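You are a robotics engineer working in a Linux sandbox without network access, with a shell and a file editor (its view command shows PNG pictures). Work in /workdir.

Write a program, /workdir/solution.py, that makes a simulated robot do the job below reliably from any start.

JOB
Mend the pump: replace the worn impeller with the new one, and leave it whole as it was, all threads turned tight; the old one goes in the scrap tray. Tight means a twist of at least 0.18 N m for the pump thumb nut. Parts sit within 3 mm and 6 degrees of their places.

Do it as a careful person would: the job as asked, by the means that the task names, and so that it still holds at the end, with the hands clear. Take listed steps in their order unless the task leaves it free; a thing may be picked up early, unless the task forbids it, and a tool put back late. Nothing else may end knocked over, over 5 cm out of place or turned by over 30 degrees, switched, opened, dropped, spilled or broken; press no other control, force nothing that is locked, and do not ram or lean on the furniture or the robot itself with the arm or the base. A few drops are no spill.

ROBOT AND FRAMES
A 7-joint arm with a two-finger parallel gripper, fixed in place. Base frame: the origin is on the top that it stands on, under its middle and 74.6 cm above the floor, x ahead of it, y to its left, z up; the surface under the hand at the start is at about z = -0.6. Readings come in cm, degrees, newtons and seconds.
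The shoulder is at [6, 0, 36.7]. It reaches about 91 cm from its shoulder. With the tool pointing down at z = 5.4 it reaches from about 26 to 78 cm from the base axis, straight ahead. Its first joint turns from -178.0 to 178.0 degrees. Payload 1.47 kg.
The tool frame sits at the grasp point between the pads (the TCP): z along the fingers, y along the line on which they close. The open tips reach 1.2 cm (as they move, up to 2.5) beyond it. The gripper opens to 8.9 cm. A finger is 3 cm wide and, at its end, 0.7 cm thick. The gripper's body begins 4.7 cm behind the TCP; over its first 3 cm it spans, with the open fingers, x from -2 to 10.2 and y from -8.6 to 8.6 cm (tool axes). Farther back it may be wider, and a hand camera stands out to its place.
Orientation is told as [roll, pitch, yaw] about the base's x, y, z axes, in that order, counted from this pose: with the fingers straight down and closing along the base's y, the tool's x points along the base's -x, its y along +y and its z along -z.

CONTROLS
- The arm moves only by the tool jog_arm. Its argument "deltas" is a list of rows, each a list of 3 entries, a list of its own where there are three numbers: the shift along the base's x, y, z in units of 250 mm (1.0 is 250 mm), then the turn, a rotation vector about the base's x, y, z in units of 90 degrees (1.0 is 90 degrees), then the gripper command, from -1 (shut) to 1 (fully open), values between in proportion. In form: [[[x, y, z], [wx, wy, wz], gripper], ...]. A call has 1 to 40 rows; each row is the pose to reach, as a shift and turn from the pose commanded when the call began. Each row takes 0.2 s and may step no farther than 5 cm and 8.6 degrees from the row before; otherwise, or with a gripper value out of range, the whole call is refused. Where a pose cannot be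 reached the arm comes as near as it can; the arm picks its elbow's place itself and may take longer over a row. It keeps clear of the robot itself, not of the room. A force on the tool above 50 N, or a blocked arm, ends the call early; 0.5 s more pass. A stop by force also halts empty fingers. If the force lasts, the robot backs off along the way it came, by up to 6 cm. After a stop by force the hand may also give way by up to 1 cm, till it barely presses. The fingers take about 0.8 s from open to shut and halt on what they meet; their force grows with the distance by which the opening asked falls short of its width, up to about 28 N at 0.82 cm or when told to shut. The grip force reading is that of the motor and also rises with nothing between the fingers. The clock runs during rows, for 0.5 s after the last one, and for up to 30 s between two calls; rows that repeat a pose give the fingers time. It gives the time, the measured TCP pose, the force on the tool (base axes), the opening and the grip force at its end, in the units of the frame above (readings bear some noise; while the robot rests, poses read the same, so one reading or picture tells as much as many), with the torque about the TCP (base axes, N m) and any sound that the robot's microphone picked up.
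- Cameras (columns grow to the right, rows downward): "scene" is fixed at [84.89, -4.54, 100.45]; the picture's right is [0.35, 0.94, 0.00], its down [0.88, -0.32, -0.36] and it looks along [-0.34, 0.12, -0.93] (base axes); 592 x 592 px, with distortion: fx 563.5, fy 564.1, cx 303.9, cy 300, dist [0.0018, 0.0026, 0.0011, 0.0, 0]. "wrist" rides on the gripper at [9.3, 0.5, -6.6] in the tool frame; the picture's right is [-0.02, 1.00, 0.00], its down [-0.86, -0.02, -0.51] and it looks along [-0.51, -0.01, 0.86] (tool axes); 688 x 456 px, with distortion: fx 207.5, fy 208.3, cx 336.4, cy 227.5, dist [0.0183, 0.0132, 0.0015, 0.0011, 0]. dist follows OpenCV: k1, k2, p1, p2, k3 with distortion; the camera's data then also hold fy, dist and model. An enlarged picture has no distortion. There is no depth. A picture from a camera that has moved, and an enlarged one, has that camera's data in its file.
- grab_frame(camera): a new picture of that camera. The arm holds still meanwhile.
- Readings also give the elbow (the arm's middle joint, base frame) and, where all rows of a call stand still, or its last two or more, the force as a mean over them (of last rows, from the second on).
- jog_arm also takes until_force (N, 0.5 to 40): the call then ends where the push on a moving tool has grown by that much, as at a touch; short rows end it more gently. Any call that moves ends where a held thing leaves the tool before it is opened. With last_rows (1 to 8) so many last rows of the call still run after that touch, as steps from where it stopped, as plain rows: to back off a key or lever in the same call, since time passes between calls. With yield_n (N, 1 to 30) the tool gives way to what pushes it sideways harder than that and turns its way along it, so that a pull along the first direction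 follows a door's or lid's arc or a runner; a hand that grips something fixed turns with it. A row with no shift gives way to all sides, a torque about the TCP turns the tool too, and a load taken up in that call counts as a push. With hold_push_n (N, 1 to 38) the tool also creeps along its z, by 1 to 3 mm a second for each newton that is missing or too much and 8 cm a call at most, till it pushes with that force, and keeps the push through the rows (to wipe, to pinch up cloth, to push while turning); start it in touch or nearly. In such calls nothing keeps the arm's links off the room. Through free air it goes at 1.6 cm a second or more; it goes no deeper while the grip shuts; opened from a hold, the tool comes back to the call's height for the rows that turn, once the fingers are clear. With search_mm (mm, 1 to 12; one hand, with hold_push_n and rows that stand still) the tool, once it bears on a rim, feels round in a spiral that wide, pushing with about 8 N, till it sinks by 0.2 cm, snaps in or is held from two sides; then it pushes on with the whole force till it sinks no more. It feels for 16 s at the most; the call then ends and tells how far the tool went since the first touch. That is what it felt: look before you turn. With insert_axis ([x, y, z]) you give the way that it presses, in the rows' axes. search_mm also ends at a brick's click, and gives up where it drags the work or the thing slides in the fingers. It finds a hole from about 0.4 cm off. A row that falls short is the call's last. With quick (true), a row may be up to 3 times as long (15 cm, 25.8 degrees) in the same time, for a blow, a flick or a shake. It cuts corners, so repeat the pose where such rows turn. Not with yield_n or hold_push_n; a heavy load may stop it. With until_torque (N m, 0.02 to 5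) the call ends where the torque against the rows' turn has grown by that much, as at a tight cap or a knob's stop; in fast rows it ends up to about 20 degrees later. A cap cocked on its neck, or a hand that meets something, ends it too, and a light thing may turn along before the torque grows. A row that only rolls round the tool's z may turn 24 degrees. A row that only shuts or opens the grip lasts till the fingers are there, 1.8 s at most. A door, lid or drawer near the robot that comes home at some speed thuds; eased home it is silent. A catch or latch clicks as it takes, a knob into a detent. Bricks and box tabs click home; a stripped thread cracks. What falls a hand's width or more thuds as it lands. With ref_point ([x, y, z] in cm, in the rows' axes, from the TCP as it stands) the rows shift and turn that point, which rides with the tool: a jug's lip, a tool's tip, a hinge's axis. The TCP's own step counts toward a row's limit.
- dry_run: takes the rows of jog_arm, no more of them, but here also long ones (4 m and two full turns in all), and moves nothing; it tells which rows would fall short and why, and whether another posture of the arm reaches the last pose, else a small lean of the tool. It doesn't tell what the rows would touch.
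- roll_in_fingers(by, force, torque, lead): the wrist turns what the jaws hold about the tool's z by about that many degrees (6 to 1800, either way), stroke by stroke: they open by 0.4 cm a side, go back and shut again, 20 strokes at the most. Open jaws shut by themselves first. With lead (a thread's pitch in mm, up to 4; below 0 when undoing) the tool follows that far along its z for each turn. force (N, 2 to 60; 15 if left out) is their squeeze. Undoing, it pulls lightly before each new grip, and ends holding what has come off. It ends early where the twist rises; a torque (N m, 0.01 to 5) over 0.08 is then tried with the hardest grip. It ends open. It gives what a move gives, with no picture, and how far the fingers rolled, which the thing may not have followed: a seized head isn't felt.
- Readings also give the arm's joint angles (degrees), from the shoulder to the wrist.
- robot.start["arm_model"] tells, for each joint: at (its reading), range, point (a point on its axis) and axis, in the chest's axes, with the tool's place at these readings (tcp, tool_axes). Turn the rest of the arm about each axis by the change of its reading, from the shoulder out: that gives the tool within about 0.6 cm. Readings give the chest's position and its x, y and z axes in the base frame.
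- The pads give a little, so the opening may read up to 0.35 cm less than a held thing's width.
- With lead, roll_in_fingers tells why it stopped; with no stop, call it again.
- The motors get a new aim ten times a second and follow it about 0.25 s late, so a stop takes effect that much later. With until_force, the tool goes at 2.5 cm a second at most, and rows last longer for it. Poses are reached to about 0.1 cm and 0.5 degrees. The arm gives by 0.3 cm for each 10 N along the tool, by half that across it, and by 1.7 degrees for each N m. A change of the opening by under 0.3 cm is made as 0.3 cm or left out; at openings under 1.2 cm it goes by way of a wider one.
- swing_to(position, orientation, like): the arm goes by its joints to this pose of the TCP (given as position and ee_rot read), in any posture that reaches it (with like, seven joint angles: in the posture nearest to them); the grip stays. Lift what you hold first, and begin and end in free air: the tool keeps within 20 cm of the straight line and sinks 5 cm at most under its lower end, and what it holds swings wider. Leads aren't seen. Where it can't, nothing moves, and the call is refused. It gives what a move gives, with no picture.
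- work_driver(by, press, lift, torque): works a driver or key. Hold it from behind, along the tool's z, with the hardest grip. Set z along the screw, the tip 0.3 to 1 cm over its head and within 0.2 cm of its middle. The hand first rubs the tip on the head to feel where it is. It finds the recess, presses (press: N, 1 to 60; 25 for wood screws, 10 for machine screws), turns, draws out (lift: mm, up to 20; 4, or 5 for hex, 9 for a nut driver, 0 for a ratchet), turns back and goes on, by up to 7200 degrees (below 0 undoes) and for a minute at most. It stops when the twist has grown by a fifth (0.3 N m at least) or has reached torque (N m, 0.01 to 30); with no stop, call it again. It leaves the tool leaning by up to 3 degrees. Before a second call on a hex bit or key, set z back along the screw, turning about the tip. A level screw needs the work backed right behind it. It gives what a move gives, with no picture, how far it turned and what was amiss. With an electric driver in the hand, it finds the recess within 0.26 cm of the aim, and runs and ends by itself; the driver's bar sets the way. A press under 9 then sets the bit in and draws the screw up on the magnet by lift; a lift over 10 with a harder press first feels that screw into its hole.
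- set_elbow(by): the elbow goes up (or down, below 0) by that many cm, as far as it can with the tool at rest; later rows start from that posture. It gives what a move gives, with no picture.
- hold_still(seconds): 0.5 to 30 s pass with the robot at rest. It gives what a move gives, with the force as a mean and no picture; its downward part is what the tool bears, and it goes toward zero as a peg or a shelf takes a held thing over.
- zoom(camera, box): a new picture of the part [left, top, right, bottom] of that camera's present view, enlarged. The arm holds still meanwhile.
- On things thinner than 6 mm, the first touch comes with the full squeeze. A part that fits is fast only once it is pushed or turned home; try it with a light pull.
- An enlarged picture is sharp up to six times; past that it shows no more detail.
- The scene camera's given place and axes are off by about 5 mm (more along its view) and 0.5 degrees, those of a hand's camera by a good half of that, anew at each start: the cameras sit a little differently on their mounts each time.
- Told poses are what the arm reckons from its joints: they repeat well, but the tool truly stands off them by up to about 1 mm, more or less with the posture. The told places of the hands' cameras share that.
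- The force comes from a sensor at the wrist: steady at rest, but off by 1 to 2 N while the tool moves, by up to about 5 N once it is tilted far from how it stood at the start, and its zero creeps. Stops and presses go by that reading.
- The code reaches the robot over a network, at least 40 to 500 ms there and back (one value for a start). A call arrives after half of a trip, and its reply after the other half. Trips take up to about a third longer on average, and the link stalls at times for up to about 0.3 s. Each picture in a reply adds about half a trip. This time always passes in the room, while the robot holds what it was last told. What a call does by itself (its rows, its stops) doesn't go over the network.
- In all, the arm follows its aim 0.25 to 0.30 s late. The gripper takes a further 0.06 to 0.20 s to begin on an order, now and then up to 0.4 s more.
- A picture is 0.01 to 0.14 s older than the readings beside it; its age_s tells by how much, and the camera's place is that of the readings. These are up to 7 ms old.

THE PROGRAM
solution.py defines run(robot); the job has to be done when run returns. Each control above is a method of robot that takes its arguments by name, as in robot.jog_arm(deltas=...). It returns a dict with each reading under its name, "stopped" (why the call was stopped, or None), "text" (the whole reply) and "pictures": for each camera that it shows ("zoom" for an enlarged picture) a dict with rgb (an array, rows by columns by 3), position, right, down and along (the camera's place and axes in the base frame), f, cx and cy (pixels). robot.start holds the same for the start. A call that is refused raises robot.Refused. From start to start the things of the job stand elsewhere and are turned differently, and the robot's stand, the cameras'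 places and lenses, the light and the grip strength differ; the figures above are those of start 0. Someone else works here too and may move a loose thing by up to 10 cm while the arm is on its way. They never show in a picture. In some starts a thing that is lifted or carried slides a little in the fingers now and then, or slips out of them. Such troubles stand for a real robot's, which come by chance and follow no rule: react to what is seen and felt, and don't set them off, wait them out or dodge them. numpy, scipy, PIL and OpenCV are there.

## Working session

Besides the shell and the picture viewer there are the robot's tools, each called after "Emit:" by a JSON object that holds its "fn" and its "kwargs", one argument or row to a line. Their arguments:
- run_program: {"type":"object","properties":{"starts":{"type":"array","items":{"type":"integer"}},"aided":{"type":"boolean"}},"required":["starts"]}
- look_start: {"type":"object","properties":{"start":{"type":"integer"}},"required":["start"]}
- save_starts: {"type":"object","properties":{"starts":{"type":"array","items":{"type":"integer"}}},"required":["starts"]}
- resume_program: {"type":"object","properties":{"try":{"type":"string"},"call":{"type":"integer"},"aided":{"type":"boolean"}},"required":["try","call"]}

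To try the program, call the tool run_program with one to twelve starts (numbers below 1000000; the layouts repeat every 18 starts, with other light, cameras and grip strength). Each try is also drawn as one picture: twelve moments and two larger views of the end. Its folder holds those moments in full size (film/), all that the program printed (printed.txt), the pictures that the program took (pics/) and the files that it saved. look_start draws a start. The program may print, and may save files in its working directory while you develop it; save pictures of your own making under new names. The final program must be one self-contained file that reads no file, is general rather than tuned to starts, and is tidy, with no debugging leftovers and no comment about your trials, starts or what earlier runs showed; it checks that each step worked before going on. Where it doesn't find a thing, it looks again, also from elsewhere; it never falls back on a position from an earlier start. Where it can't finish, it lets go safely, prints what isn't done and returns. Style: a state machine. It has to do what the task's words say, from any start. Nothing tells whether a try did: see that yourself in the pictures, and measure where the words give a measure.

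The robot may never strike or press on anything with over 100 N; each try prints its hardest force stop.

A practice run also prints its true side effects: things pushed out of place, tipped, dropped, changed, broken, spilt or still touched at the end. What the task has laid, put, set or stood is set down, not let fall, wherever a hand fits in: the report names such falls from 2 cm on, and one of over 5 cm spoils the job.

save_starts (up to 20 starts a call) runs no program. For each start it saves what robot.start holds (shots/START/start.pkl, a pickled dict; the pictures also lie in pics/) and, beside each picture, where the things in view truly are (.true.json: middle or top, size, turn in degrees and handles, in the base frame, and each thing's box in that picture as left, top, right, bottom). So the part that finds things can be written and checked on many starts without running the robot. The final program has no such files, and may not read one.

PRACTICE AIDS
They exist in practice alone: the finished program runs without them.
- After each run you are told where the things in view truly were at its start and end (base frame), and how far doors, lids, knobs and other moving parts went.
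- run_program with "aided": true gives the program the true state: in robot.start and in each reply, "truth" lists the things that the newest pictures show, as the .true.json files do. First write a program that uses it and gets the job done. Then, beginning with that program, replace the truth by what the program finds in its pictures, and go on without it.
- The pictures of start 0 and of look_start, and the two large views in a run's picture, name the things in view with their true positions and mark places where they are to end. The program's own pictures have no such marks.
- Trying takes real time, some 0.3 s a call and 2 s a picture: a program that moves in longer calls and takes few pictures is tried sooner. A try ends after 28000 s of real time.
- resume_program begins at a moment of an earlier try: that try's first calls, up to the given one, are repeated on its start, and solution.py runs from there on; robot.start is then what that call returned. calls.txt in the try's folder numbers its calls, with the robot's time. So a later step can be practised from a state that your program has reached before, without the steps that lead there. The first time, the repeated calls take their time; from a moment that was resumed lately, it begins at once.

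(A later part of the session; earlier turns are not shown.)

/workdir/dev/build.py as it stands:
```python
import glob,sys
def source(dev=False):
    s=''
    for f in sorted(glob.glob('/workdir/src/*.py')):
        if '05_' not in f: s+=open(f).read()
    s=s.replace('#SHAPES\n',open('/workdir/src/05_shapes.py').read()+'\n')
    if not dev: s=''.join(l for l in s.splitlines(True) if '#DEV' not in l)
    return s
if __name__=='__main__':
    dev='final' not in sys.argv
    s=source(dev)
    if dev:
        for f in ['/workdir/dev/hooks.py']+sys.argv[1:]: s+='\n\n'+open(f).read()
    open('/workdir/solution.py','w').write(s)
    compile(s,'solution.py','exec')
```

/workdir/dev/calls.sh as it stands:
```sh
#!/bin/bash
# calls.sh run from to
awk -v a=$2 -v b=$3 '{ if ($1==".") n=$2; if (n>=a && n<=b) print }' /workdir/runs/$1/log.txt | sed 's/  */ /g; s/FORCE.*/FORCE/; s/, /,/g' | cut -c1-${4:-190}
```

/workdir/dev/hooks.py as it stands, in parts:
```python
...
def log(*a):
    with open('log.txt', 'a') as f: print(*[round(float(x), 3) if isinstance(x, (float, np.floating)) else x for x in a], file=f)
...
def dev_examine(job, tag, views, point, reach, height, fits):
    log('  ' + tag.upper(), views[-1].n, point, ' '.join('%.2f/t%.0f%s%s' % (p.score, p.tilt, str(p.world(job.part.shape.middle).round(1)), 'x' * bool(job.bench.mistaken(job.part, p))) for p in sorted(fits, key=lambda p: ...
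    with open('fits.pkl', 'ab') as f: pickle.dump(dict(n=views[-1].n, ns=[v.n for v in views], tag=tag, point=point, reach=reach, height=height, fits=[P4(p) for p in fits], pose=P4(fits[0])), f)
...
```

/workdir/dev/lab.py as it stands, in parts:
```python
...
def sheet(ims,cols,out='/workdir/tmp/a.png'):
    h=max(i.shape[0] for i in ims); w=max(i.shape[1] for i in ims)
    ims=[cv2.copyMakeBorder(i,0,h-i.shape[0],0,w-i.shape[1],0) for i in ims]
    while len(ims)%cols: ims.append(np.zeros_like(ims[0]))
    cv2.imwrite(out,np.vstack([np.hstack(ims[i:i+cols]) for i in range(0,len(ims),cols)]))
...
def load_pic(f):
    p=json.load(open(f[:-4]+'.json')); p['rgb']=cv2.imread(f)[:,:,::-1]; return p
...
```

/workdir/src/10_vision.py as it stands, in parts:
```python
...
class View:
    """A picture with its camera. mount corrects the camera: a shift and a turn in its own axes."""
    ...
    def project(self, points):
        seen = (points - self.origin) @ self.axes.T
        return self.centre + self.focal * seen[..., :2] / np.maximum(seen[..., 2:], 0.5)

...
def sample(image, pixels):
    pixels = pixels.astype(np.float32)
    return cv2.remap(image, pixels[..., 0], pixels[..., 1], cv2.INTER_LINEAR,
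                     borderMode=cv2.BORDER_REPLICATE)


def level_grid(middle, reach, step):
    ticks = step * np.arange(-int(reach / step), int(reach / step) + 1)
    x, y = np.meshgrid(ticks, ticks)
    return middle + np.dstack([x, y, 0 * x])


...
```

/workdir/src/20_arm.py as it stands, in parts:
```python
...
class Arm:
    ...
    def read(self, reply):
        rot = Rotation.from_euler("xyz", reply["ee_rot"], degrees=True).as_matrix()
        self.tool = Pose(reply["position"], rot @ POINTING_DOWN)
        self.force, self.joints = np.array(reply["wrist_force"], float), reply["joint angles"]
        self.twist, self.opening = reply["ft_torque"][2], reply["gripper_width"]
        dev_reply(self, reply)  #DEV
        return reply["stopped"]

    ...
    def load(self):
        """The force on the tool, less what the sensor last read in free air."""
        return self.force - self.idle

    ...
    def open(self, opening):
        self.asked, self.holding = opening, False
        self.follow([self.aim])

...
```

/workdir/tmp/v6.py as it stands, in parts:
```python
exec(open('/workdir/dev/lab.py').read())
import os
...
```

Emit:
{"fn": "run_program", "kwargs": {
  "starts": [7,6,0,4],
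  "aided": true
}}

```text
start 7: the program ran to its end; ended at 1267 s after 571 calls; force stops 0; side effects: none; picture: runs/016_start7/film.png
truly, at the start (base frame, cm): drain pump middle [52.5, 13.7, 4.7], turned -12.0 degrees; new impeller middle [24.7, 14.8, 1.4], turned 117.0 degrees; lint strainer middle [52.3, 12.9, 9.7], turned -12.0 degrees; pump cover middle [52.3, 12.9, 11.7], turned -12.0 degrees; pump thumb nut middle [45.8, 14.3, 10.1], turned -5.0 degrees; pump thumb nut middle [58.9, 11.5, 10.1], turned 27.0 degrees; drainer scrap top [76.4, 20.9, 0.0], turned -3.0 degrees
truly, at the end (base frame, cm): drain pump middle [52.5, 13.7, 4.7], turned -12.0 degrees; new impeller middle [24.7, 14.8, 1.4], turned 117.0 degrees; lint strainer middle [52.3, 12.9, 9.7], turned -12.0 degrees; pump cover middle [52.4, 12.9, 11.7], turned -12.0 degrees; pump thumb nut middle [45.6, 33.1, 0.4], turned -128.0 degrees; pump thumb nut middle [58.9, 11.5, 10.1], turned 27.0 degrees; drainer scrap top [76.4, 20.9, 0.0], turned -3.0 degrees; pump leaflet middle [42.4, 54.4, 12.8], turned 6.0 degrees; spare part board middle [24.2, 16.1, 0.0], turned 35.0 degrees; scrap tray middle [76.4, 20.9, 1.1], turned -3.0 degrees
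7 lines; Setback with the thumb nut in offer: forced.

start 6: the program ran to its end; ended at 399 s after 187 calls; force stops 0; side effects: none; picture: runs/016_start6/film.png
truly, at the start (base frame, cm): drain pump middle [38.5, 19.4, 4.6], turned -60.0 degrees; new impeller middle [20.4, 19.0, 1.2], turned 100.0 degrees; lint strainer middle [37.8, 19.0, 9.7], turned -60.0 degrees; pump cover middle [37.8, 19.0, 11.7], turned -60.0 degrees; pump thumb nut middle [34.4, 24.9, 10.0], turned -60.0 degrees; pump thumb nut middle [41.2, 13.1, 10.2], turned -100.0 degrees; drainer scrap top [59.6, 19.2, -0.2], turned 30.0 degrees; scrap tray middle [59.6, 19.2, 0.9], turned 30.0 degrees; pump leaflet middle [31.2, 54.8, 12.6], turned 5.0 degrees; spare part board middle [16.2, 17.0, -0.2], turned 17.0 degrees
truly, at the end (base frame, cm): drain pump middle [38.3, 19.4, 4.6], turned -59.0 degrees; new impeller middle [20.4, 19.0, 1.2], turned 100.0 degrees; lint strainer middle [37.6, 19.0, 9.7], turned -59.0 degrees; pump cover middle [37.6, 19.0, 11.7], turned -59.0 degrees; pump thumb nut middle [47.0, -1.1, 0.3], turned 112.0 degrees; pump thumb nut middle [41.1, 13.2, 10.2], turned -99.0 degrees; drainer scrap top [59.6, 19.2, -0.2], turned 30.0 degrees; scrap tray middle [59.6, 19.2, 0.9], turned 30.0 degrees; spare part board middle [16.2, 17.0, -0.2], turned 17.0 degrees
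12 lines; Not done: the worn impeller is on the pump, not in the scrap tray; the

start 0: the program ran to its end; ended at 507 s after 237 calls; force stops 0; side effects: drainer nut0 on the floor; picture: runs/016_start0/film.png
truly, at the start (base frame, cm): drain pump middle [45.0, 10.6, 4.6], turned -68.0 degrees; new impeller middle [31.9, 21.7, 1.0], turned -60.0 degrees; lint strainer middle [44.3, 10.3, 9.7], turned -68.0 degrees; pump cover middle [44.3, 10.3, 11.7], turned -68.0 degrees; pump thumb nut middle [41.7, 16.6, 10.1], turned -13.0 degrees; pump thumb nut middle [46.9, 4.1, 10.1], turned 61.0 degrees; drainer scrap top [75.7, 10.9, -0.2], turned 22.0 degrees; spare part board middle [29.0, 15.9, -0.2], turned -4.0 degrees; scrap tray middle [75.7, 10.9, 0.9], turned 22.0 degrees; pump leaflet middle [48.0, 51.5, 12.7], turned -4.0 degrees
truly, at the end (base frame, cm): drain pump middle [45.0, 10.7, 4.6], turned -67.0 degrees; new impeller middle [31.9, 21.7, 1.0], turned -60.0 degrees; pump cover middle [44.3, 10.4, 11.7], turned -67.0 degrees; pump thumb nut middle [95.5, -34.3, -73.5], turned 82.0 degrees; pump thumb nut middle [46.9, 4.1, 10.1], turned 62.0 degrees; drainer scrap top [75.7, 10.9, -0.2], turned 22.0 degrees
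3 lines; Not done: the worn impeller is on the pump, not in the scrap tray; the

start 4: the program ran to its end; ended at 1139 s after 442 calls; force stops 0; side effects: none; picture: runs/016_start4/film.png
truly, at the start (base frame, cm): drain pump middle [41.0, 11.5, 4.5], turned -16.0 degrees; new impeller middle [19.3, 14.2, 1.0], turned 18.0 degrees; lint strainer middle [40.8, 10.7, 9.6], turned -16.0 degrees; pump cover middle [40.8, 10.7, 11.7], turned -16.0 degrees; pump thumb nut middle [34.1, 12.6, 9.9], turned -16.0 degrees; pump thumb nut middle [47.4, 8.8, 10.1], turned 136.0 degrees; drainer scrap top [63.6, 17.3, -0.4], turned 4.0 degrees; scrap tray middle [63.6, 17.3, 0.7], turned 4.0 degrees; spare part board middle [22.9, 15.0, -0.4], turned 4.0 degrees
truly, at the end (base frame, cm): drain pump middle [41.0, 11.5, 4.5], turned -16.0 degrees; new impeller middle [19.3, 13.8, 1.0], turned 18.0 degrees; lint strainer middle [40.8, 10.7, 9.6], turned -16.0 degrees; pump cover middle [40.8, 10.7, 11.7], turned -16.0 degrees; pump thumb nut middle [60.1, -2.3, 0.1], turned -112.0 degrees; pump thumb nut middle [47.4, 8.8, 10.1], turned 136.0 degrees; drainer scrap top [63.6, 17.3, -0.4], turned 4.0 degrees; scrap tray middle [63.6, 17.3, 0.7], turned 4.0 degrees
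4 lines; Setback with the thumb nut in offer: forced.
```

```bash
cd /workdir && sed -i 's/for p in sorted(fits, key=lambda p: -p.score)\[:3\]/for p in sorted(fits, key=lambda p: -p.score)[:2]/' dev/hooks.py && cat > dev/ev.sh <<'E'
#!/bin/bash
# ev.sh run [from [to]] : events only
awk -v a=${2:-0} -v b=${3:-99999} '{ if ($1==".") n=$2; if (n>=a && n<=b) print }' /workdir/runs/$1/log.txt | grep -E "${PAT:-TROUBLE|FORCED|GRASP|SET DOWN|TILE|EXAMINE|left the tool|give_up|inspect|above 50|Error}" | grep -v 'forced$' | sed -E 's/  */ /g; s/, /,/g; s/\[ /[/g; s/ \]/]/g; s/([0-9]\.[0-9]{2})[0-9]+/\1/g; s/^( (TILE|EXAMINE) [0-9]+) \[[^]]*\]/\1/; s/ 0\.[012][0-9]\/t[0-9]+\[[^]]*\]x?//g; s/middle in tool/mid/; s/thumb //' | cut -c1-170
E
for s in 7 4; do echo == $s; dev/ev.sh 016_start$s; done
```

```text
== 7
FORCED DROP nut B [45.43 32.86 8.52]
 TILE 80 0.43/t90[50.9 34.6 0.7] 0.33/t90[51.1 34.1 0.7] 0.31/t6[51. 34.6 0.1]x TRUE [50.9,34.6,0.8] -156.0 90
 EXAMINE 88 0.67/t90[51. 34.6 0.7] 0.43/t90[51.1 34.2 0.7] TRUE [50.9,34.6,0.8] -156.0 90
GRASP 60.75 [51.45 33.47 2.55] roll -102.92 lean -20.0 span 2.6 mid [-0.52 0. 2.16] axis [0.94 -0. -0.34]
SET DOWN 31.57 [44.41 31.85 2.33] roll 5.33 lean 55.0 tilt 14.94
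 TILE 115 0.77/t0[45.3 32.6 0.3] 0.43/t178[45.3 32.6 0.7] TRUE [45.3,32.6,0.4] -69.0 0
 EXAMINE 123 0.72/t1[45.3 32.6 0.3] 0.72/t0[45.3 32.6 0.3] 0.72/t0[45.3 32.6 0.3] TRUE [45.3,32.6,0.4] -69.0 0
FORCED DROP nut A [45.65 13.9 15.03]
 EXAMINE 145 TRUE [44.7,6.8,0.4] -127.0 0
 EXAMINE 153 TRUE [58.9,11.5,10.1] 27.0 0
 TILE 161 0.75/t0[44.7 6.8 0.3] 0.41/t179[44.7 6.8 0.7] TRUE [44.7,6.8,0.4] -127.0 0
 EXAMINE 169 0.72/t1[44.8 6.8 0.3] 0.69/t2[44.8 6.8 0.3] 0.68/t2[44.8 6.8 0.3] TRUE [44.7,6.8,0.4] -127.0 0
GRASP 36.64 [44.86 7.02 2.56] roll -127.77 lean -20.0 span 2.60 mid [0.98 -0. 2.05] axis [-0.35 0.01 -0.94]
SET DOWN 7.07 [52.19 -3.11 2.79] roll 3.85 lean -20.0 tilt 0.97
 TILE 194 0.84/t0[52.5 -3.1 0.3] 0.47/t178[52.5 -3.1 0.8] TRUE [52.5,-3.1,0.4] -14.0 0
 EXAMINE 202 0.75/t0[52.5 -3. 0.3] 0.73/t1[52.5 -3. 0.3] 0.71/t1[52.5 -3. 0.3] TRUE [52.5,-3.1,0.4] -14.0 0
FORCED DROP nut A [45.5 14.18 16.45]
 EXAMINE 224 TRUE [58.9,11.5,10.1] 27.0 0
 EXAMINE 232 TRUE [58.9,11.5,10.1] 27.0 0
 EXAMINE 240 0.77/t0[58.9 11.5 10.1]x 0.35/t180[58.9 11.5 10.5]x TRUE [58.9,11.5,10.1] 27.0 0
 TILE 248 TRUE [58.9,11.5,10.1] 27.0 0
 EXAMINE 256 TRUE [58.9,11.5,10.1] 27.0 0
 TILE 264 TRUE [58.9,11.5,10.1] 27.0 0
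 EXAMINE 272 TRUE [58.9,11.5,10.1] 27.0 0
 TILE 280 TRUE [58.9,11.5,10.1] 27.0 0
 EXAMINE 288 TRUE [58.9,11.5,10.1] 27.0 0
 TILE 296 TRUE [30.9,18.4,0.8] -47.0 90
 EXAMINE 304 TRUE [58.9,11.5,10.1] 27.0 0
 TILE 312 0.42/t90[31. 18.5 0.7] 0.32/t90[31.3 18.8 0.8] TRUE [30.9,18.4,0.8] -47.0 90
 EXAMINE 320 0.69/t90[31. 18.5 0.6] 0.40/t90[31.3 18.8 0.7] TRUE [30.9,18.4,0.8] -47.0 90
GRASP 50.32 [31.77 19.22 2.55] roll 5.71 lean -20.0 span 2.6 mid [-0.37 0. 2.16] axis [0.94 0. -0.34]
SET DOWN 33.07 [44.29 31.77 2.19] roll 5.31 lean 55.0 tilt 15.12
 . 331 711.6 feel<travel [44.29,31.76,8.66] [-0.1,54.9,-135.0] F [-0.6,0.7,0.2] T -0.05 w 0.0 stopped in row 1: the held thing left the tool; the commanded pose is now th
TROUBLE park nut it slipped out of the fingers
TROUBLE locate nut the arm does not reach that far
 TILE 348 0.65/t180[41.5 30. 0.3] 0.62/t2[41.4 30. -0.2]x
 EXAMINE 356 0.72/t180[41.5 30. 0.3] 0.54/t1[41.5 30. -0.2]x
GRASP 277.15 [41.04 28.97 2.46] roll 28.28 lean 55.0 span 2.60 mid [-1.15 -0. 2.15] axis [-0.82 0. 0.57]
 . 363 789.1 feel<retrieve [39.81,25.93,4.78] [0.1,54.9,-112.0] F [-0.8,0.4,-0.1] T -0.05 w 0.0 stopped in row 9: the held thing left the tool; the commanded pose is now 
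TROUBLE retrieve nut it slipped out of the fingers
 TILE 377 0.65/t180[40.2 27.9 0.3] 0.61/t4[40.2 27.9 -0.1]x
 EXAMINE 385 0.68/t179[40.2 27.9 0.3] 0.55/t1[40.2 27.9 -0.1]x 0.34/t11[40.3 27.8 0.1]x
GRASP 272.53 [39.67 27.33 2.55] roll 10.88 lean 45.0 span 2.60 mid [-1.03 -0. 2.11] axis [-0.71 0. 0.7]
SET DOWN 230.92 [47.29 33.39 2.37] roll -23.96 lean -30.0 tilt 104.38
 TILE 410 0.43/t90[45.9 33.1 0.7] 0.30/t90[45.4 33. 0.7] TRUE [45.9,33.1,0.8] -74.0 90
 EXAMINE 418 0.68/t90[45.9 33.1 0.7] TRUE [45.9,33.1,0.8] -74.0 90
GRASP 52.50 [44.34 32.68 2.35] roll -25.03 lean 55.0 span 2.6 mid [-0.46 -0. 2.28] axis [-0.57 0. -0.82]
SET DOWN 17.89 [46.6 33.58 2.47] roll -9.59 lean -25.0 tilt 9.99
 TILE 443 0.75/t0[45.8 33.1 0.2] 0.43/t179[45.8 33.1 0.7] TRUE [45.8,33.1,0.4] 8.0 0
 EXAMINE 451 0.72/t0[45.8 33.1 0.3] 0.71/t1[45.8 33.1 0.3] 0.40/t20[45.5 33.2 0.3] TRUE [45.8,33.1,0.4] 8.0 0
FORCED DROP nut A [45.76 13.81 16.15]
 EXAMINE 473
 EXAMINE 481
 EXAMINE 489 0.77/t0[58.9 11.5 10.1]x
 TILE 497
 EXAMINE 505 0.67/t179[45.2 1.5 0.2] 0.53/t0[45.2 1.5 -0.2]x
GRASP 284.74 [44.31 0.87 2.42] roll 35.26 lean 55.0 span 2.61 mid [-1.15 -0. 2.15] axis [-0.82 0.01 0.57]
SET DOWN 219.46 [47.15 33.9 2.45] roll -9.48 lean -25.0 tilt 99.63
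 TILE 530 0.40/t90[45.8 33.2 0.6] TRUE [45.8,33.1,0.8] -60.0 90
 EXAMINE 538 0.62/t90[45.8 33.1 0.7] TRUE [45.8,33.1,0.8] -60.0 90
GRASP 51.99 [44.38 32.36 2.36] roll -11.33 lean 55.0 span 2.6 mid [-0.46 -0. 2.28] axis [-0.57 -0. -0.82]
SET DOWN 18.81 [46.59 33.58 2.43] roll -9.59 lean -25.0 tilt 9.95
 TILE 563 0.77/t1[45.6 33.1 0.3] 0.41/t179[45.6 33.1 0.7] TRUE [45.6,33.1,0.4] -128.0 0
 EXAMINE 571 0.73/t1[45.6 33.1 0.3] 0.72/t1[45.6 33.1 0.3] 0.72/t0[45.6 33.1 0.3] TRUE [45.6,33.1,0.4] -128.0 0
== 4
FORCED DROP nut B [42.77 30.69 8.04]
 TILE 85 0.48/t90[45.9 30. 0.3] 0.34/t91[45.9 29.5 0.3] TRUE [46.0,30.0,0.5] 179.0 90
 EXAMINE 93 0.71/t90[45.9 30.1 0.4] 0.45/t90[45.9 29.6 0.3] TRUE [46.0,30.0,0.5] 179.0 90
GRASP 207.94 [45.91 30.06 2.2] roll -38.53 lean 0.0 span 1.79 mid [0. 0. 1.85] axis [0. 1. 0.01]
SET DOWN 208.65 [59.76 -2.27 2.35] roll -72.57 lean 0.0 tilt 90.29
 TILE 117 0.38/t90[59.8 -2.3 0.3] 0.30/t17[59.3 -2.4 0.1] TRUE [59.8,-2.4,0.5] 105.0 90
 EXAMINE 125 0.67/t90[59.8 -2.4 0.3] 0.38/t90[59.3 -2.5 0.3] TRUE [59.8,-2.4,0.5] 105.0 90
GRASP 51.39 [58.5 -2.7 1.97] roll 17.59 lean 55.0 span 2.69 mid [-0.61 -0. 2.03] axis [-0.57 0. -0.82]
SET DOWN 21.59 [44.01 31.03 1.97] roll -24.22 lean -20.0 tilt 14.78
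 TILE 150 0.73/t1[43.1 30.8 -0.1] 0.41/t178[43.1 30.8 0.4] TRUE [43.2,30.8,0.1] 82.0 0
 EXAMINE 158 0.72/t0[43.1 30.8 -0.] 0.72/t1[43.1 30.8 -0.] 0.71/t1[43.1 30.8 -0.] TRUE [43.2,30.8,0.1] 82.0 0
FORCED DROP nut A [34.18 13.21 15.2]
 EXAMINE 182 TRUE [31.1,16.1,0.5] -88.0 90
 EXAMINE 190 TRUE [47.4,8.8,10.1] 136.0 0
 TILE 198 0.41/t90[31. 16.1 0.4] TRUE [31.1,16.1,0.5] -88.0 90
 EXAMINE 206 0.68/t90[31. 16.1 0.3] 0.41/t90[30.6 16.1 0.3] TRUE [31.1,16.1,0.5] -88.0 90
GRASP 60.56 [29.79 16.09 2.14] roll 147.29 lean -20.0 span 2.69 mid [-0.53 -0. 2.16] axis [0.94 0. -0.34]
SET DOWN 32.48 [58.33 -2.67 1.92] roll 17.91 lean 55.0 tilt 15.25
 TILE 234 0.79/t1[59.2 -2.4 -0.] 0.44/t179[59.2 -2.4 0.4] TRUE [59.3,-2.4,0.1] 37.0 0
 EXAMINE 242 0.75/t0[59.2 -2.4 -0.] 0.74/t0[59.2 -2.4 -0.] 0.74/t0[59.2 -2.4 -0.] TRUE [59.3,-2.4,0.1] 37.0 0
FORCED DROP nut A [33.26 12.56 16.14]
 EXAMINE 264 TRUE [28.4,17.5,0.5] -94.0 54
 EXAMINE 272 TRUE [47.4,8.8,10.1] 136.0 0
 TILE 280 0.35/t12[28.5 17.7 0.1] TRUE [28.4,17.5,0.5] -94.0 54
 EXAMINE 288 0.77/t54[28.4 17.5 0.3] TRUE [28.4,17.5,0.5] -94.0 54
GRASP 41.13 [29.15 17.68 2.3] roll -27.41 lean 0.0 span 2.69 mid [-0.8 0. 1.97] axis [0.81 0. -0.58]
SET DOWN 18.17 [58.46 -2.62 1.9] roll 17.85 lean 55.0 tilt 0.74
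 TILE 317 0.80/t0[59.6 -2.3 -0.] 0.43/t179[59.6 -2.3 0.4] TRUE [59.7,-2.3,0.1] -98.0 0
 EXAMINE 325 0.76/t0[59.6 -2.3 -0.] 0.76/t0[59.6 -2.3 -0.] 0.75/t0[59.6 -2.3 -0.] TRUE [59.7,-2.3,0.1] -98.0 0
FORCED DROP nut E [39.1 4.89 23.62]
 EXAMINE 343
 EXAMINE 351 0.75/t0[47.4 8.8 10.]x 0.35/t180[47.4 8.8 10.5]x
 EXAMINE 359
 TILE 367 0.65/t180[38.4 1.9 -0.1] 0.65/t1[38.4 1.9 -0.5]x
 EXAMINE 375 0.70/t180[38.4 1.9 0.] 0.52/t1[38.4 1.9 -0.5]x 0.36/t15[38.5 2.1 -0.]
GRASP 273.95 [39.26 1.34 1.94] roll 143.38 lean 55.0 span 2.69 mid [-1. 0. 1.94] axis [-0.82 -0. 0.57]
SET DOWN 221.61 [61.39 -1.83 1.96] roll 16.89 lean -25.0 tilt 100.19
 TILE 401 0.37/t90[60.1 -2.4 0.4] TRUE [60.1,-2.5,0.5] -75.0 90
 EXAMINE 409 0.68/t90[60.1 -2.5 0.3] 0.37/t90[59.6 -2.6 0.3] TRUE [60.1,-2.5,0.5] -75.0 90
GRASP 50.60 [58.42 -2.89 1.9] roll 18.02 lean 55.0 span 2.69 mid [-0.31 0. 2.28] axis [-0.57 0. -0.82]
SET DOWN 17.64 [60.99 -2.28 2.09] roll 2.37 lean -25.0 tilt 10.08
 TILE 434 0.79/t0[60. -2.3 -0.1] 0.44/t179[60. -2.3 0.4] TRUE [60.1,-2.3,0.1] -112.0 0
 EXAMINE 442 0.76/t0[60. -2.3 -0.] 0.75/t0[60. -2.3 -0.] 0.75/t0[60. -2.3 -0.] TRUE [60.1,-2.3,0.1] -112.0 0
```

```bash
cd /workdir && for s in 6 0; do echo == $s; dev/ev.sh 016_start$s | head -14; done
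```

```text
== 6
FORCED DROP nut A [34.79 25.21 15.91]
 EXAMINE 100
 EXAMINE 108
 TILE 116 0.67/t180[45.8 29.4 0.1] 0.59/t1[45.8 29.4 0.]
 EXAMINE 124 0.72/t180[45.8 29.4 0.1] 0.56/t0[45.8 29.4 -0.4]x
GRASP 277.21 [46.51 29.15 2.35] roll 128.43 lean 45.0 span 2.65 mid [-1.03 -0. 2.11] axis [-0.71 0. 0.71]
SET DOWN 230.31 [48.49 -1.48 2.15] roll -13.00 lean -30.0 tilt 104.9
 TILE 151 0.47/t90[47.2 -0.6 0.5] 0.37/t14[46.9 -0.4 0.1] 0.33/t90[46.8 -0.4 0.5] TRUE [47.2,-0.6,0.6] 74.0 90
 EXAMINE 159 0.72/t90[47.2 -0.6 0.5] TRUE [47.2,-0.6,0.6] 74.0 90
GRASP 58.15 [45.91 -0.2 2.3] roll -15.75 lean 45.0 span 2.65 mid [-0.28 0. 2.25] axis [-0.71 0. -0.71]
SET DOWN 26.98 [47.97 -0.98 2.22] roll 1.33 lean -30.0 tilt 14.93
TROUBLE park nut the arm does not reach that far
TROUBLE regroup nut the arm does not reach that far
TROUBLE regroup nut the arm does not reach that far
== 0
FORCED DROP nut B [58.26 -6.64 9.27]
 TILE 71 0.79/t1[59.7 -7.7 -0.] 0.46/t179[59.7 -7.7 0.4] TRUE [59.8,-7.7,0.3] -8.0 0
 EXAMINE 79 0.75/t0[59.7 -7.7 0.] 0.73/t0[59.7 -7.7 0.] 0.64/t3[59.7 -7.8 0.] TRUE [59.8,-7.7,0.3] -8.0 0
 . 90 189.9 move<travel [59.5,-7.71,19.85] [0.3,0.3,178.8] F [-0.2,0.2,0.1] T 0.01 w 0.0 heard: thud stopped in row 10: the held thing left the tool; the commanded pose i
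TROUBLE offer nut it slipped out of the fingers
 TILE 100 TRUE [46.9,4.1,10.1] 62.0 0
 EXAMINE 108 TRUE [46.9,4.1,10.1] 62.0 0
 EXAMINE 116 0.76/t0[46.9 4.1 10.]x 0.35/t180[46.9 4.1 10.5]x TRUE [46.9,4.1,10.1] 62.0 0
 EXAMINE 124 TRUE [46.9,4.1,10.1] 62.0 0
 TILE 132 TRUE [46.9,4.1,10.1] 62.0 0
 EXAMINE 140 TRUE [46.9,4.1,10.1] 62.0 0
 TILE 148 TRUE [46.9,4.1,10.1] 62.0 0
 EXAMINE 156 TRUE [46.9,4.1,10.1] 62.0 0
 TILE 164 TRUE [95.5,-34.3,-73.5] 82.0 42
```

```bash
cd /workdir && cat > tmp/v7.py <<'E'
exec(open('/workdir/dev/lab.py').read())
ims=[]
for run in ('016_start0','016_start7','016_start6','016_start4','015_start3','015_start12'):
    fs=sorted(glob.glob('/workdir/runs/%s/pics/*_scene.png'%run)); v=View(load_pic(fs[1]))
    g=level_grid(np.array([45,12,-0.5]),60,1/3); im=sample(v.rgb,v.project(g))[::-1,:,::-1].astype('u1').copy()
    for x in range(0,101,20): cv2.putText(im,str(x),(int((x+15)*3),355),0,0.35,(0,255,255))
    for y in range(-40,61,20): cv2.putText(im,str(y),(0,int((72-y)*3)),0,0.35,(0,255,255))
    ims.append(im)
sheet(ims,3)
E
python3 tmp/v7.py; dev/calls.sh 016_start6 166 181 230 | cut -c1-230; dev/calls.sh 016_start7 329 337 230
```

```text
 . 166 363.4 feel<retrieve [41.82,1.01,6.57] [0.1,45.1,164.0] F [0.1,0.0,-0.3] T -0.01 w 2.52 J [ -19 20 24 159 -151 46 168]
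STATE choose thumb nut call 166 t 363.4
STATE park thumb nut call 166 t 363.4
SET DOWN 26.988 [47.97 -0.98 2.22] roll 1.338 lean -30.0 tilt 14.933
 . 168 371.7 move<travel [47.96,-0.96,19.9] [0.1,-29.7,179.9] F [-0.4,0.1,-0.4] T 0.01 w 2.52 J [-159 -65 131 66 -146 -95 155]
 . 169 377.1 feel<travel [47.93,-1.03,8.72] [0.3,-29.8,179.8] F [-0.5,0.6,-0.7] T 0.06 w 2.52 J [-162 -77 134 62 -140 -87 156]
 . 170 380.2 feel<set_down [48.01,-1.02,3.0] [0.2,-29.8,179.8] F [-0.2,-1.0,0.0] T -0.07 w 2.52 J [-165 -85 136 54 -138 -85 158]
 . 171 382.4 feel<set_down [48.0,-0.99,2.32] [0.2,-29.8,179.8] F [-0.4,-0.3,0.6] T -0.01 w 2.52 stopped in row 8: FORCE
 . 172 383.5 strain<feel [48.01,-0.99,2.31] [0.1,-29.9,179.9] F [-1.4,-0.8,3.1] T -0.02 w 2.52 J [-165 -87 136 53 -137 -85 158]
 . 173 384.4 ease<set_down [48.0,-0.99,2.31] [0.2,-29.8,179.8] F [-0.7,-0.4,0.5] T -0.01 w 2.52 J [-165 -86 136 53 -137 -85 158]
 . 174 385.5 open<release [48.0,-0.99,2.31] [0.2,-29.8,179.8] F [-0.4,-0.4,0.0] T -0.03 w 3.44 J [-165 -86 136 53 -137 -85 158]
 . 175 387.1 move<withdraw [50.93,-0.99,7.53] [0.2,-29.7,-180.0] F [-0.4,-0.5,0.0] T -0.04 w 3.44 J [-175 -88 152 31 -154 -95 170]
 . 176 388.7 move<rise [50.77,-1.01,16.73] [0.2,-29.4,-180.0] F [-0.1,-0.1,-0.2] T 0.0 w 3.44 out of reach,approached as far as the arm can: row 4 (row 4: joint 1,6 at its end (1 is at the shoulder); sh J [-175 -70 162 47 -166 -94
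TROUBLE park thumb nut the arm does not reach that far
STATE regroup thumb nut call 176 t 388.7
 . 177 389.6 move<withdraw [50.83,-0.96,17.01] [0.2,-29.4,-180.0] F [-0.3,-0.4,0.1] T -0.03 w 3.44 out of reach,approached as far as the arm can: row 1 (row 1: joint 1,6 at its end (1 is at the shoulder); sh J [-175 -70 162 46 -16
TROUBLE regroup thumb nut the arm does not reach that far
STATE regroup thumb nut call 177 t 389.6
 . 178 390.4 move<withdraw [50.9,-1.05,17.33] [0.2,-29.4,180.0] F [-0.8,-0.2,0.0] T 0.0 w 3.44 out of reach,approached as far as the arm can: row 1 (row 1: joint 1,6 at its end (1 is at the shoulder); sh J [-175 -70 162 46 -166 -9
TROUBLE regroup thumb nut the arm does not reach that far
STATE regroup thumb nut call 178 t 390.4
 . 179 391.4 move<withdraw [50.94,-0.93,17.59] [0.1,-28.7,-180.0] F [-0.4,-0.1,0.1] T 0.0 w 3.44 out of reach,approached as far as the arm can: row 1 (row 1: joint 1,6 at its end (1 is at the shoulder); sh J [-175 -69 162 47 -166 
TROUBLE regroup thumb nut the arm does not reach that far
STATE regroup thumb nut call 179 t 391.4
 . 180 392.3 move<withdraw [50.95,-0.95,17.95] [0.1,-28.7,-180.0] F [-0.5,0.1,0.0] T -0.01 w 3.44 out of reach,approached as far as the arm can: row 1 (row 1: joint 1,6 at its end (1 is at the shoulder); sh J [-175 -68 162 47 -166
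TROUBLE regroup thumb nut the arm does not reach that far
STATE regroup thumb nut call 180 t 392.3
 . 181 393.2 move<withdraw [51.08,-0.97,18.26] [0.5,-28.3,179.8] F [-0.6,-0.3,0.1] T -0.02 w 3.44 out of reach,approached as far as the arm can: row 1 (row 1: joint 1,6 at its end (1 is at the shoulder); sh J [-174 -68 161 47 -166
TROUBLE regroup thumb nut the arm does not reach that far
STATE regroup thumb nut call 181 t 393.2
 . 329 706.0 move<travel [44.29,31.73,20.15] [-0.1,55.0,-135.0] F [-0.6,0.6,-0.7] T -0.06 w 2.47 J [ -4 28 42 155 4 -51 -23]
 . 330 711.2 feel<travel [44.3,31.78,8.64] [-0.1,54.9,-135.0] F [-0.5,0.7,0.2] T -0.04 w 1.75 J [ 5 56 30 144 -2 -66 -31]
 . 331 711.6 feel<travel [44.29,31.76,8.66] [-0.1,54.9,-135.0] F [-0.6,0.7,0.2] T -0.05 w 0.0 stopped in row 1: the held thing left the tool; the commanded pose is now the measured one J [ 5 56 30 144 -2 -66 -31]
TROUBLE park thumb nut it slipped out of the fingers
STATE regroup thumb nut call 331 t 711.6
 . 332 712.7 open<release [44.29,31.76,8.65] [-0.1,54.9,-135.0] F [-0.6,0.6,0.3] T -0.04 w 1.01 J [ 5 56 30 145 -2 -66 -31]
 . 333 713.9 move<withdraw [40.78,28.23,12.09] [-0.1,54.9,-135.0] F [-0.4,0.6,0.1] T -0.03 w 1.01 J [ 1 48 32 157 -3 -70 -30]
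 . 334 715.3 move<rise [40.78,28.28,20.13] [-0.1,54.9,-135.0] F [-0.5,0.8,0.1] T -0.05 w 1.01 J [ -6 24 41 164 -1 -56 -19]
STATE choose thumb nut call 334 t 715.3
STATE locate thumb nut call 334 t 715.3
 . 335 721.1 move<travel [41.42,33.23,30.63] [0.2,-0.1,-1.7] F [-0.6,0.1,0.1] T 0.0 w 8.88 J [ 51 35 -14 72 -172 -73 39]
 . 337 724.6 move<travel [45.79,36.87,30.52] [-0.4,0.0,-92.3] F [-1.0,0.3,0.1] T 0.0 w 8.88 J [ 53 60 -42 36 -144 -92 122]
```

View /workdir/tmp/a.png

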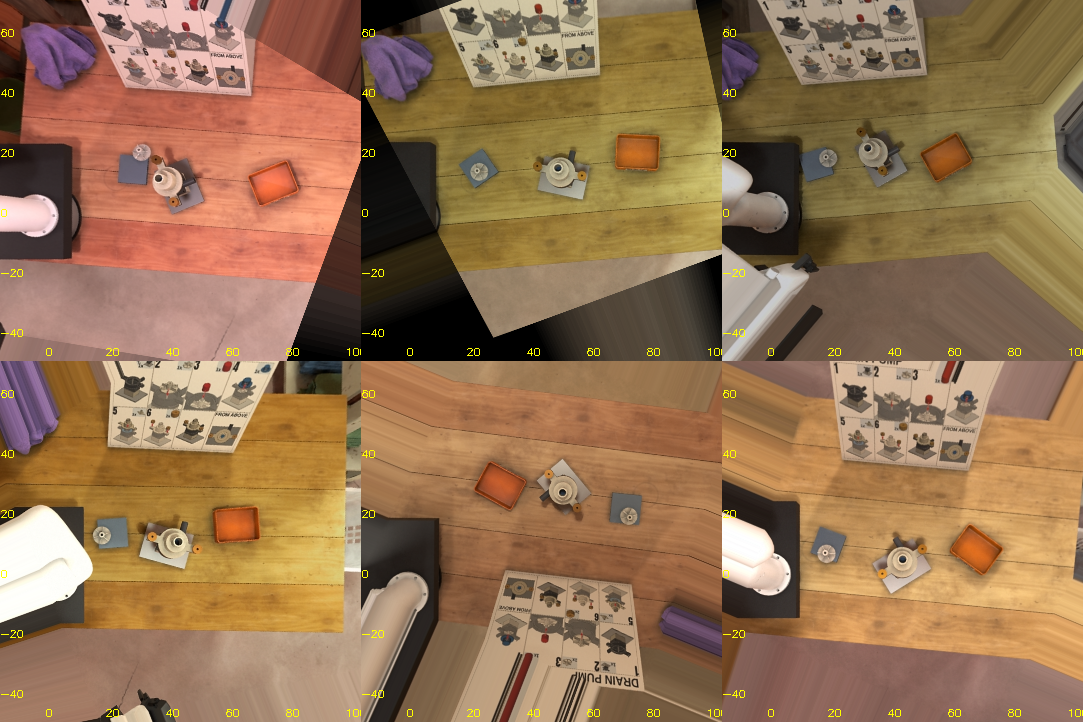

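```bash
cd /workdir && grep -h -E 'TROUBLE' runs/01[0-6]*/log.txt | grep -v forced | sort | uniq -c; grep -E 'left the tool' runs/01[0-6]*/log.txt | sed 's/  */ /g; s/runs.//; s/.log.txt//' | cut -c1-90; grep -h 'swing' runs/016_start7/log.txt | cut -c1-200 | head -3;  grep -B1 'swing<withdraw' runs/016_start4/log.txt | sed 's/F \[.*J/J/' | cut -c1-200 | head; python3 -c "
import pickle; s=pickle.load(open('/workdir/shots/0/start.pkl','rb')); print([j['range'] for j in s['arm_model']['joints']] if 'joints' in s['arm_model'] else s['arm_model'])"
```

```text
      1 TROUBLE locate thumb nut the arm does not reach that far
      1 TROUBLE offer thumb nut it slipped out of the fingers
      3 TROUBLE park thumb nut it slipped out of the fingers
      1 TROUBLE park thumb nut the arm does not reach that far
      9 TROUBLE regroup thumb nut the arm does not reach that far
      1 TROUBLE retrieve thumb nut it slipped out of the fingers
      2 TROUBLE the arm did not get to [19.3 14.4 19.6]
      2 TROUBLE the arm did not get to [19.4 14.3 19.6]
      1 TROUBLE the arm did not get to [33.9 49.6  9.3]
      1 TROUBLE the arm did not get to [34.2 49.9 19.7]
      2 TROUBLE the fingers did not get hold of the new impeller
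      2 TROUBLE the new impeller does not go in
      6 TROUBLE the new impeller is not down on its seat
      6 TROUBLE the pump has moved
      1 TROUBLE the strainer has moved
      1 TROUBLE the thumb nut has moved
012_start12: . 154 274.9 move<rise [44.18, 3.62, 19.67] [-0.1, 0.0, -150.1] F [0.2, -0.2, 
012_start2: . 435 683.6 move<travel [51.8, 33.81, 14.87] [-0.2, 0.0, -150.3] F [-0.5, -0.3
012_start3: . 130 233.9 move<rise [56.31, 25.5, 19.71] [0.1, -0.1, -18.0] F [0.0, -0.1, -0
012_start5: . 109 203.3 move<rise [45.37, 13.82, 19.97] [-0.1, 0.0, -25.9] F [0.3, 0.7, -0
015_start0: . 64 121.4 move<travel [41.64, 16.49, 19.74] [0.1, 0.1, -20.8] F [0.1, 0.0, 0.
015_start7: . 67 130.1 feel<travel [45.48, 32.89, 10.67] [0.2, 26.0, -158.7] F [-0.2, 0.8,
016_start0: . 90 189.9 move<travel [59.5, -7.71, 19.85] [0.3, 0.3, 178.8] F [-0.2, 0.2, 0.
016_start7: . 331 711.6 feel<travel [44.29, 31.76, 8.66] [-0.1, 54.9, -135.0] F [-0.6, 0.7
016_start7: . 363 789.1 feel<retrieve [39.81, 25.93, 4.78] [0.1, 54.9, -112.0] F [-0.8, 0.
   . 2 4.7 swing<survey [24.63, -23.5, 39.99] [0.0, -0.1, 128.6] F [0.0, -0.1, 0.0] T -0.01 w 8.88 J [-52 -35   1 136   0  79  -1]
   . 72 141.0 swing<withdraw [52.42, 12.83, 39.96] [0.2, -0.1, -164.6] F [-0.1, 0.7, 0.0] T -0.01 w 6.65 J [ -8   0  23 104   0  75   0]
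   . 107 223.6 swing<withdraw [52.38, 12.83, 39.98] [0.2, -0.2, -164.5] F [0.0, 1.0, 0.1] T -0.01 w 3.41 J [  9   1   7 104   0  75   0]
   . 76 167.0 move<rise [41.14, 28.43, 30.14] [0.0, 27.1, -125.5] J [  7 -18  31 146  37  27 -46]
   . 77 169.1 swing<withdraw [40.79, 10.62, 40.05] [-0.3, 0.1, -162.8] J [ 17 -22   0 127   0  75  -1]
--
   . 173 422.2 move<rise [34.16, 13.24, 30.11] [-0.2, 0.2, -150.9] J [-99  47 132 147 -35  72  27]
   . 174 426.1 swing<withdraw [40.77, 10.68, 40.02] [0.0, 0.0, -162.8] J [ 16 -22   1 127   0  75   0]
--
   . 225 566.6 move<rise [53.59, -3.95, 30.09] [0.0, 55.0, -165.0] J [  58  -21  -61  140  129    3 -154]
   . 226 570.6 swing<withdraw [40.7, 10.66, 39.98] [-0.1, 0.0, -163.1] J [ 18 -23   0 127   0  75   0]
--
   . 308 781.3 move<rise [53.72, -3.81, 30.14] [-0.2, 55.0, -165.4] J [ 42   8 -72 149 -66 -45  36]
{'at': [106.29, -39.06, -75.51, 126.84, -40.46, 70.27, -129.37], 'range': [[-175.0, 175.0], [-116.0, 118.0], [-175.0, 175.0], [-3.0, 181.0], [-175.0, 175.0], [-95.0, 178.0], [-175.0, 175.0]], 'point': [[6.0, 0.0, 0.0], [6.0, 0.0, 0.0], [11.18, -17.72, 22.75], [15.77, -15.32, 23.58], [41.29, 8.03, 17.51], [41.29, 8.03, 17.51], [46.08, 13.91, 7.79]], 'axis': [[0.0, 0.0, 1.0], [-0.9599, -0.2805, 0.0], [0.1768, -0.6048, 0.7765], [-0.451, 0.6514, 0.6101], [0.5942, 0.7292, -0.3394], [-0.7753, 0.6316, -0.0004], [-0.0008, -0.0017, -1.0]], 'slides': [False, False, False, False, False, False, False], 'tcp': [46.07, 13.88, -7.19], 'tool_axes': [[-1.0, -0.0036, 0.0008], [-0.0036, 1.0, -0.0017], [-0.0008, -0.0017, -1.0]]}
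```

```bash
cd /workdir && grep -B3 -m1 'pump has moved' runs/01[0-6]*/log.txt | sed 's/  */ /g; s/runs.//; s/.log.txt//' | cut -c1-170; grep -B8 'TROUBLE locate' runs/016_start7/log.txt | tail -3 | sed 's/  */ /g' | cut -c1-260
```

```text
010_start0- FIT 156 pump score 0.66 [44.31 10.37 -0.67] yaw 112.7 tilt 0.0 d(tool) [0.09 0.01 0. ] dyaw -0.0 TRUE [45.0, 10.6, 4.6] -67.0 0 [-0.6, 9.8]
010_start0- . 157 285.0 move<travel [44.33, 10.33, 14.51] [-0.1, 0.3, -172.4] F [-0.2, 0.4, -0.4] T 0.01 w 5.64
010_start0- FIT 158 pump near score 0.24 [44.27 10.32 -0.67] yaw 112.6 tilt 0.0 d(tool) [-0.05 0.04 -0. ] dyaw -0.1 TRUE [45.0, 10.6, 4.6] -67.0 0 [-0.6, 9.8]
010_start0:TROUBLE the pump has moved
--
010_start12- FIT 178 pump score 0.64 [44.8 3.67 -0.78] yaw 31.7 tilt 0.0 d(tool) [ 0.02 0.01 -0. ] dyaw 0.1 TRUE [44.4, 4.4, 4.4] 32.0 0 [-0.9, 9.7]
010_start12- . 179 310.0 move<travel [44.78, 3.69, 14.52] [0.1, 0.0, -178.2] F [0.5, 0.1, -0.6] T 0.01 w 5.72
010_start12- FIT 180 pump near score 0.31 [44.84 3.71 -0.78] yaw 31.7 tilt 0.0 d(tool) [ 0.04 -0.04 -0. ] dyaw -0.0 TRUE [44.4, 4.4, 4.4] 32.0 0 [-0.9, 9.7]
010_start12:TROUBLE the pump has moved
 . 337 724.6 move<travel [45.79, 36.87, 30.52] [-0.4, 0.0, -92.3] F [-1.0, 0.3, 0.1] T 0.0 w 8.88 J [ 53 60 -42 36 -144 -92 122]
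 . 339 727.6 move<travel [48.19, 33.67, 30.53] [0.0, 0.5, -159.8] F [-0.7, 0.3, 0.3] T 0.0 w 8.88 out of reach, approached as far as the arm can: row 11 (row 11: joint 6, 7 at its end (1 is at the shoulder); J [ 58 62 -66 46 -126 -94 176]
TROUBLE locate thumb nut the arm does not reach that far
```

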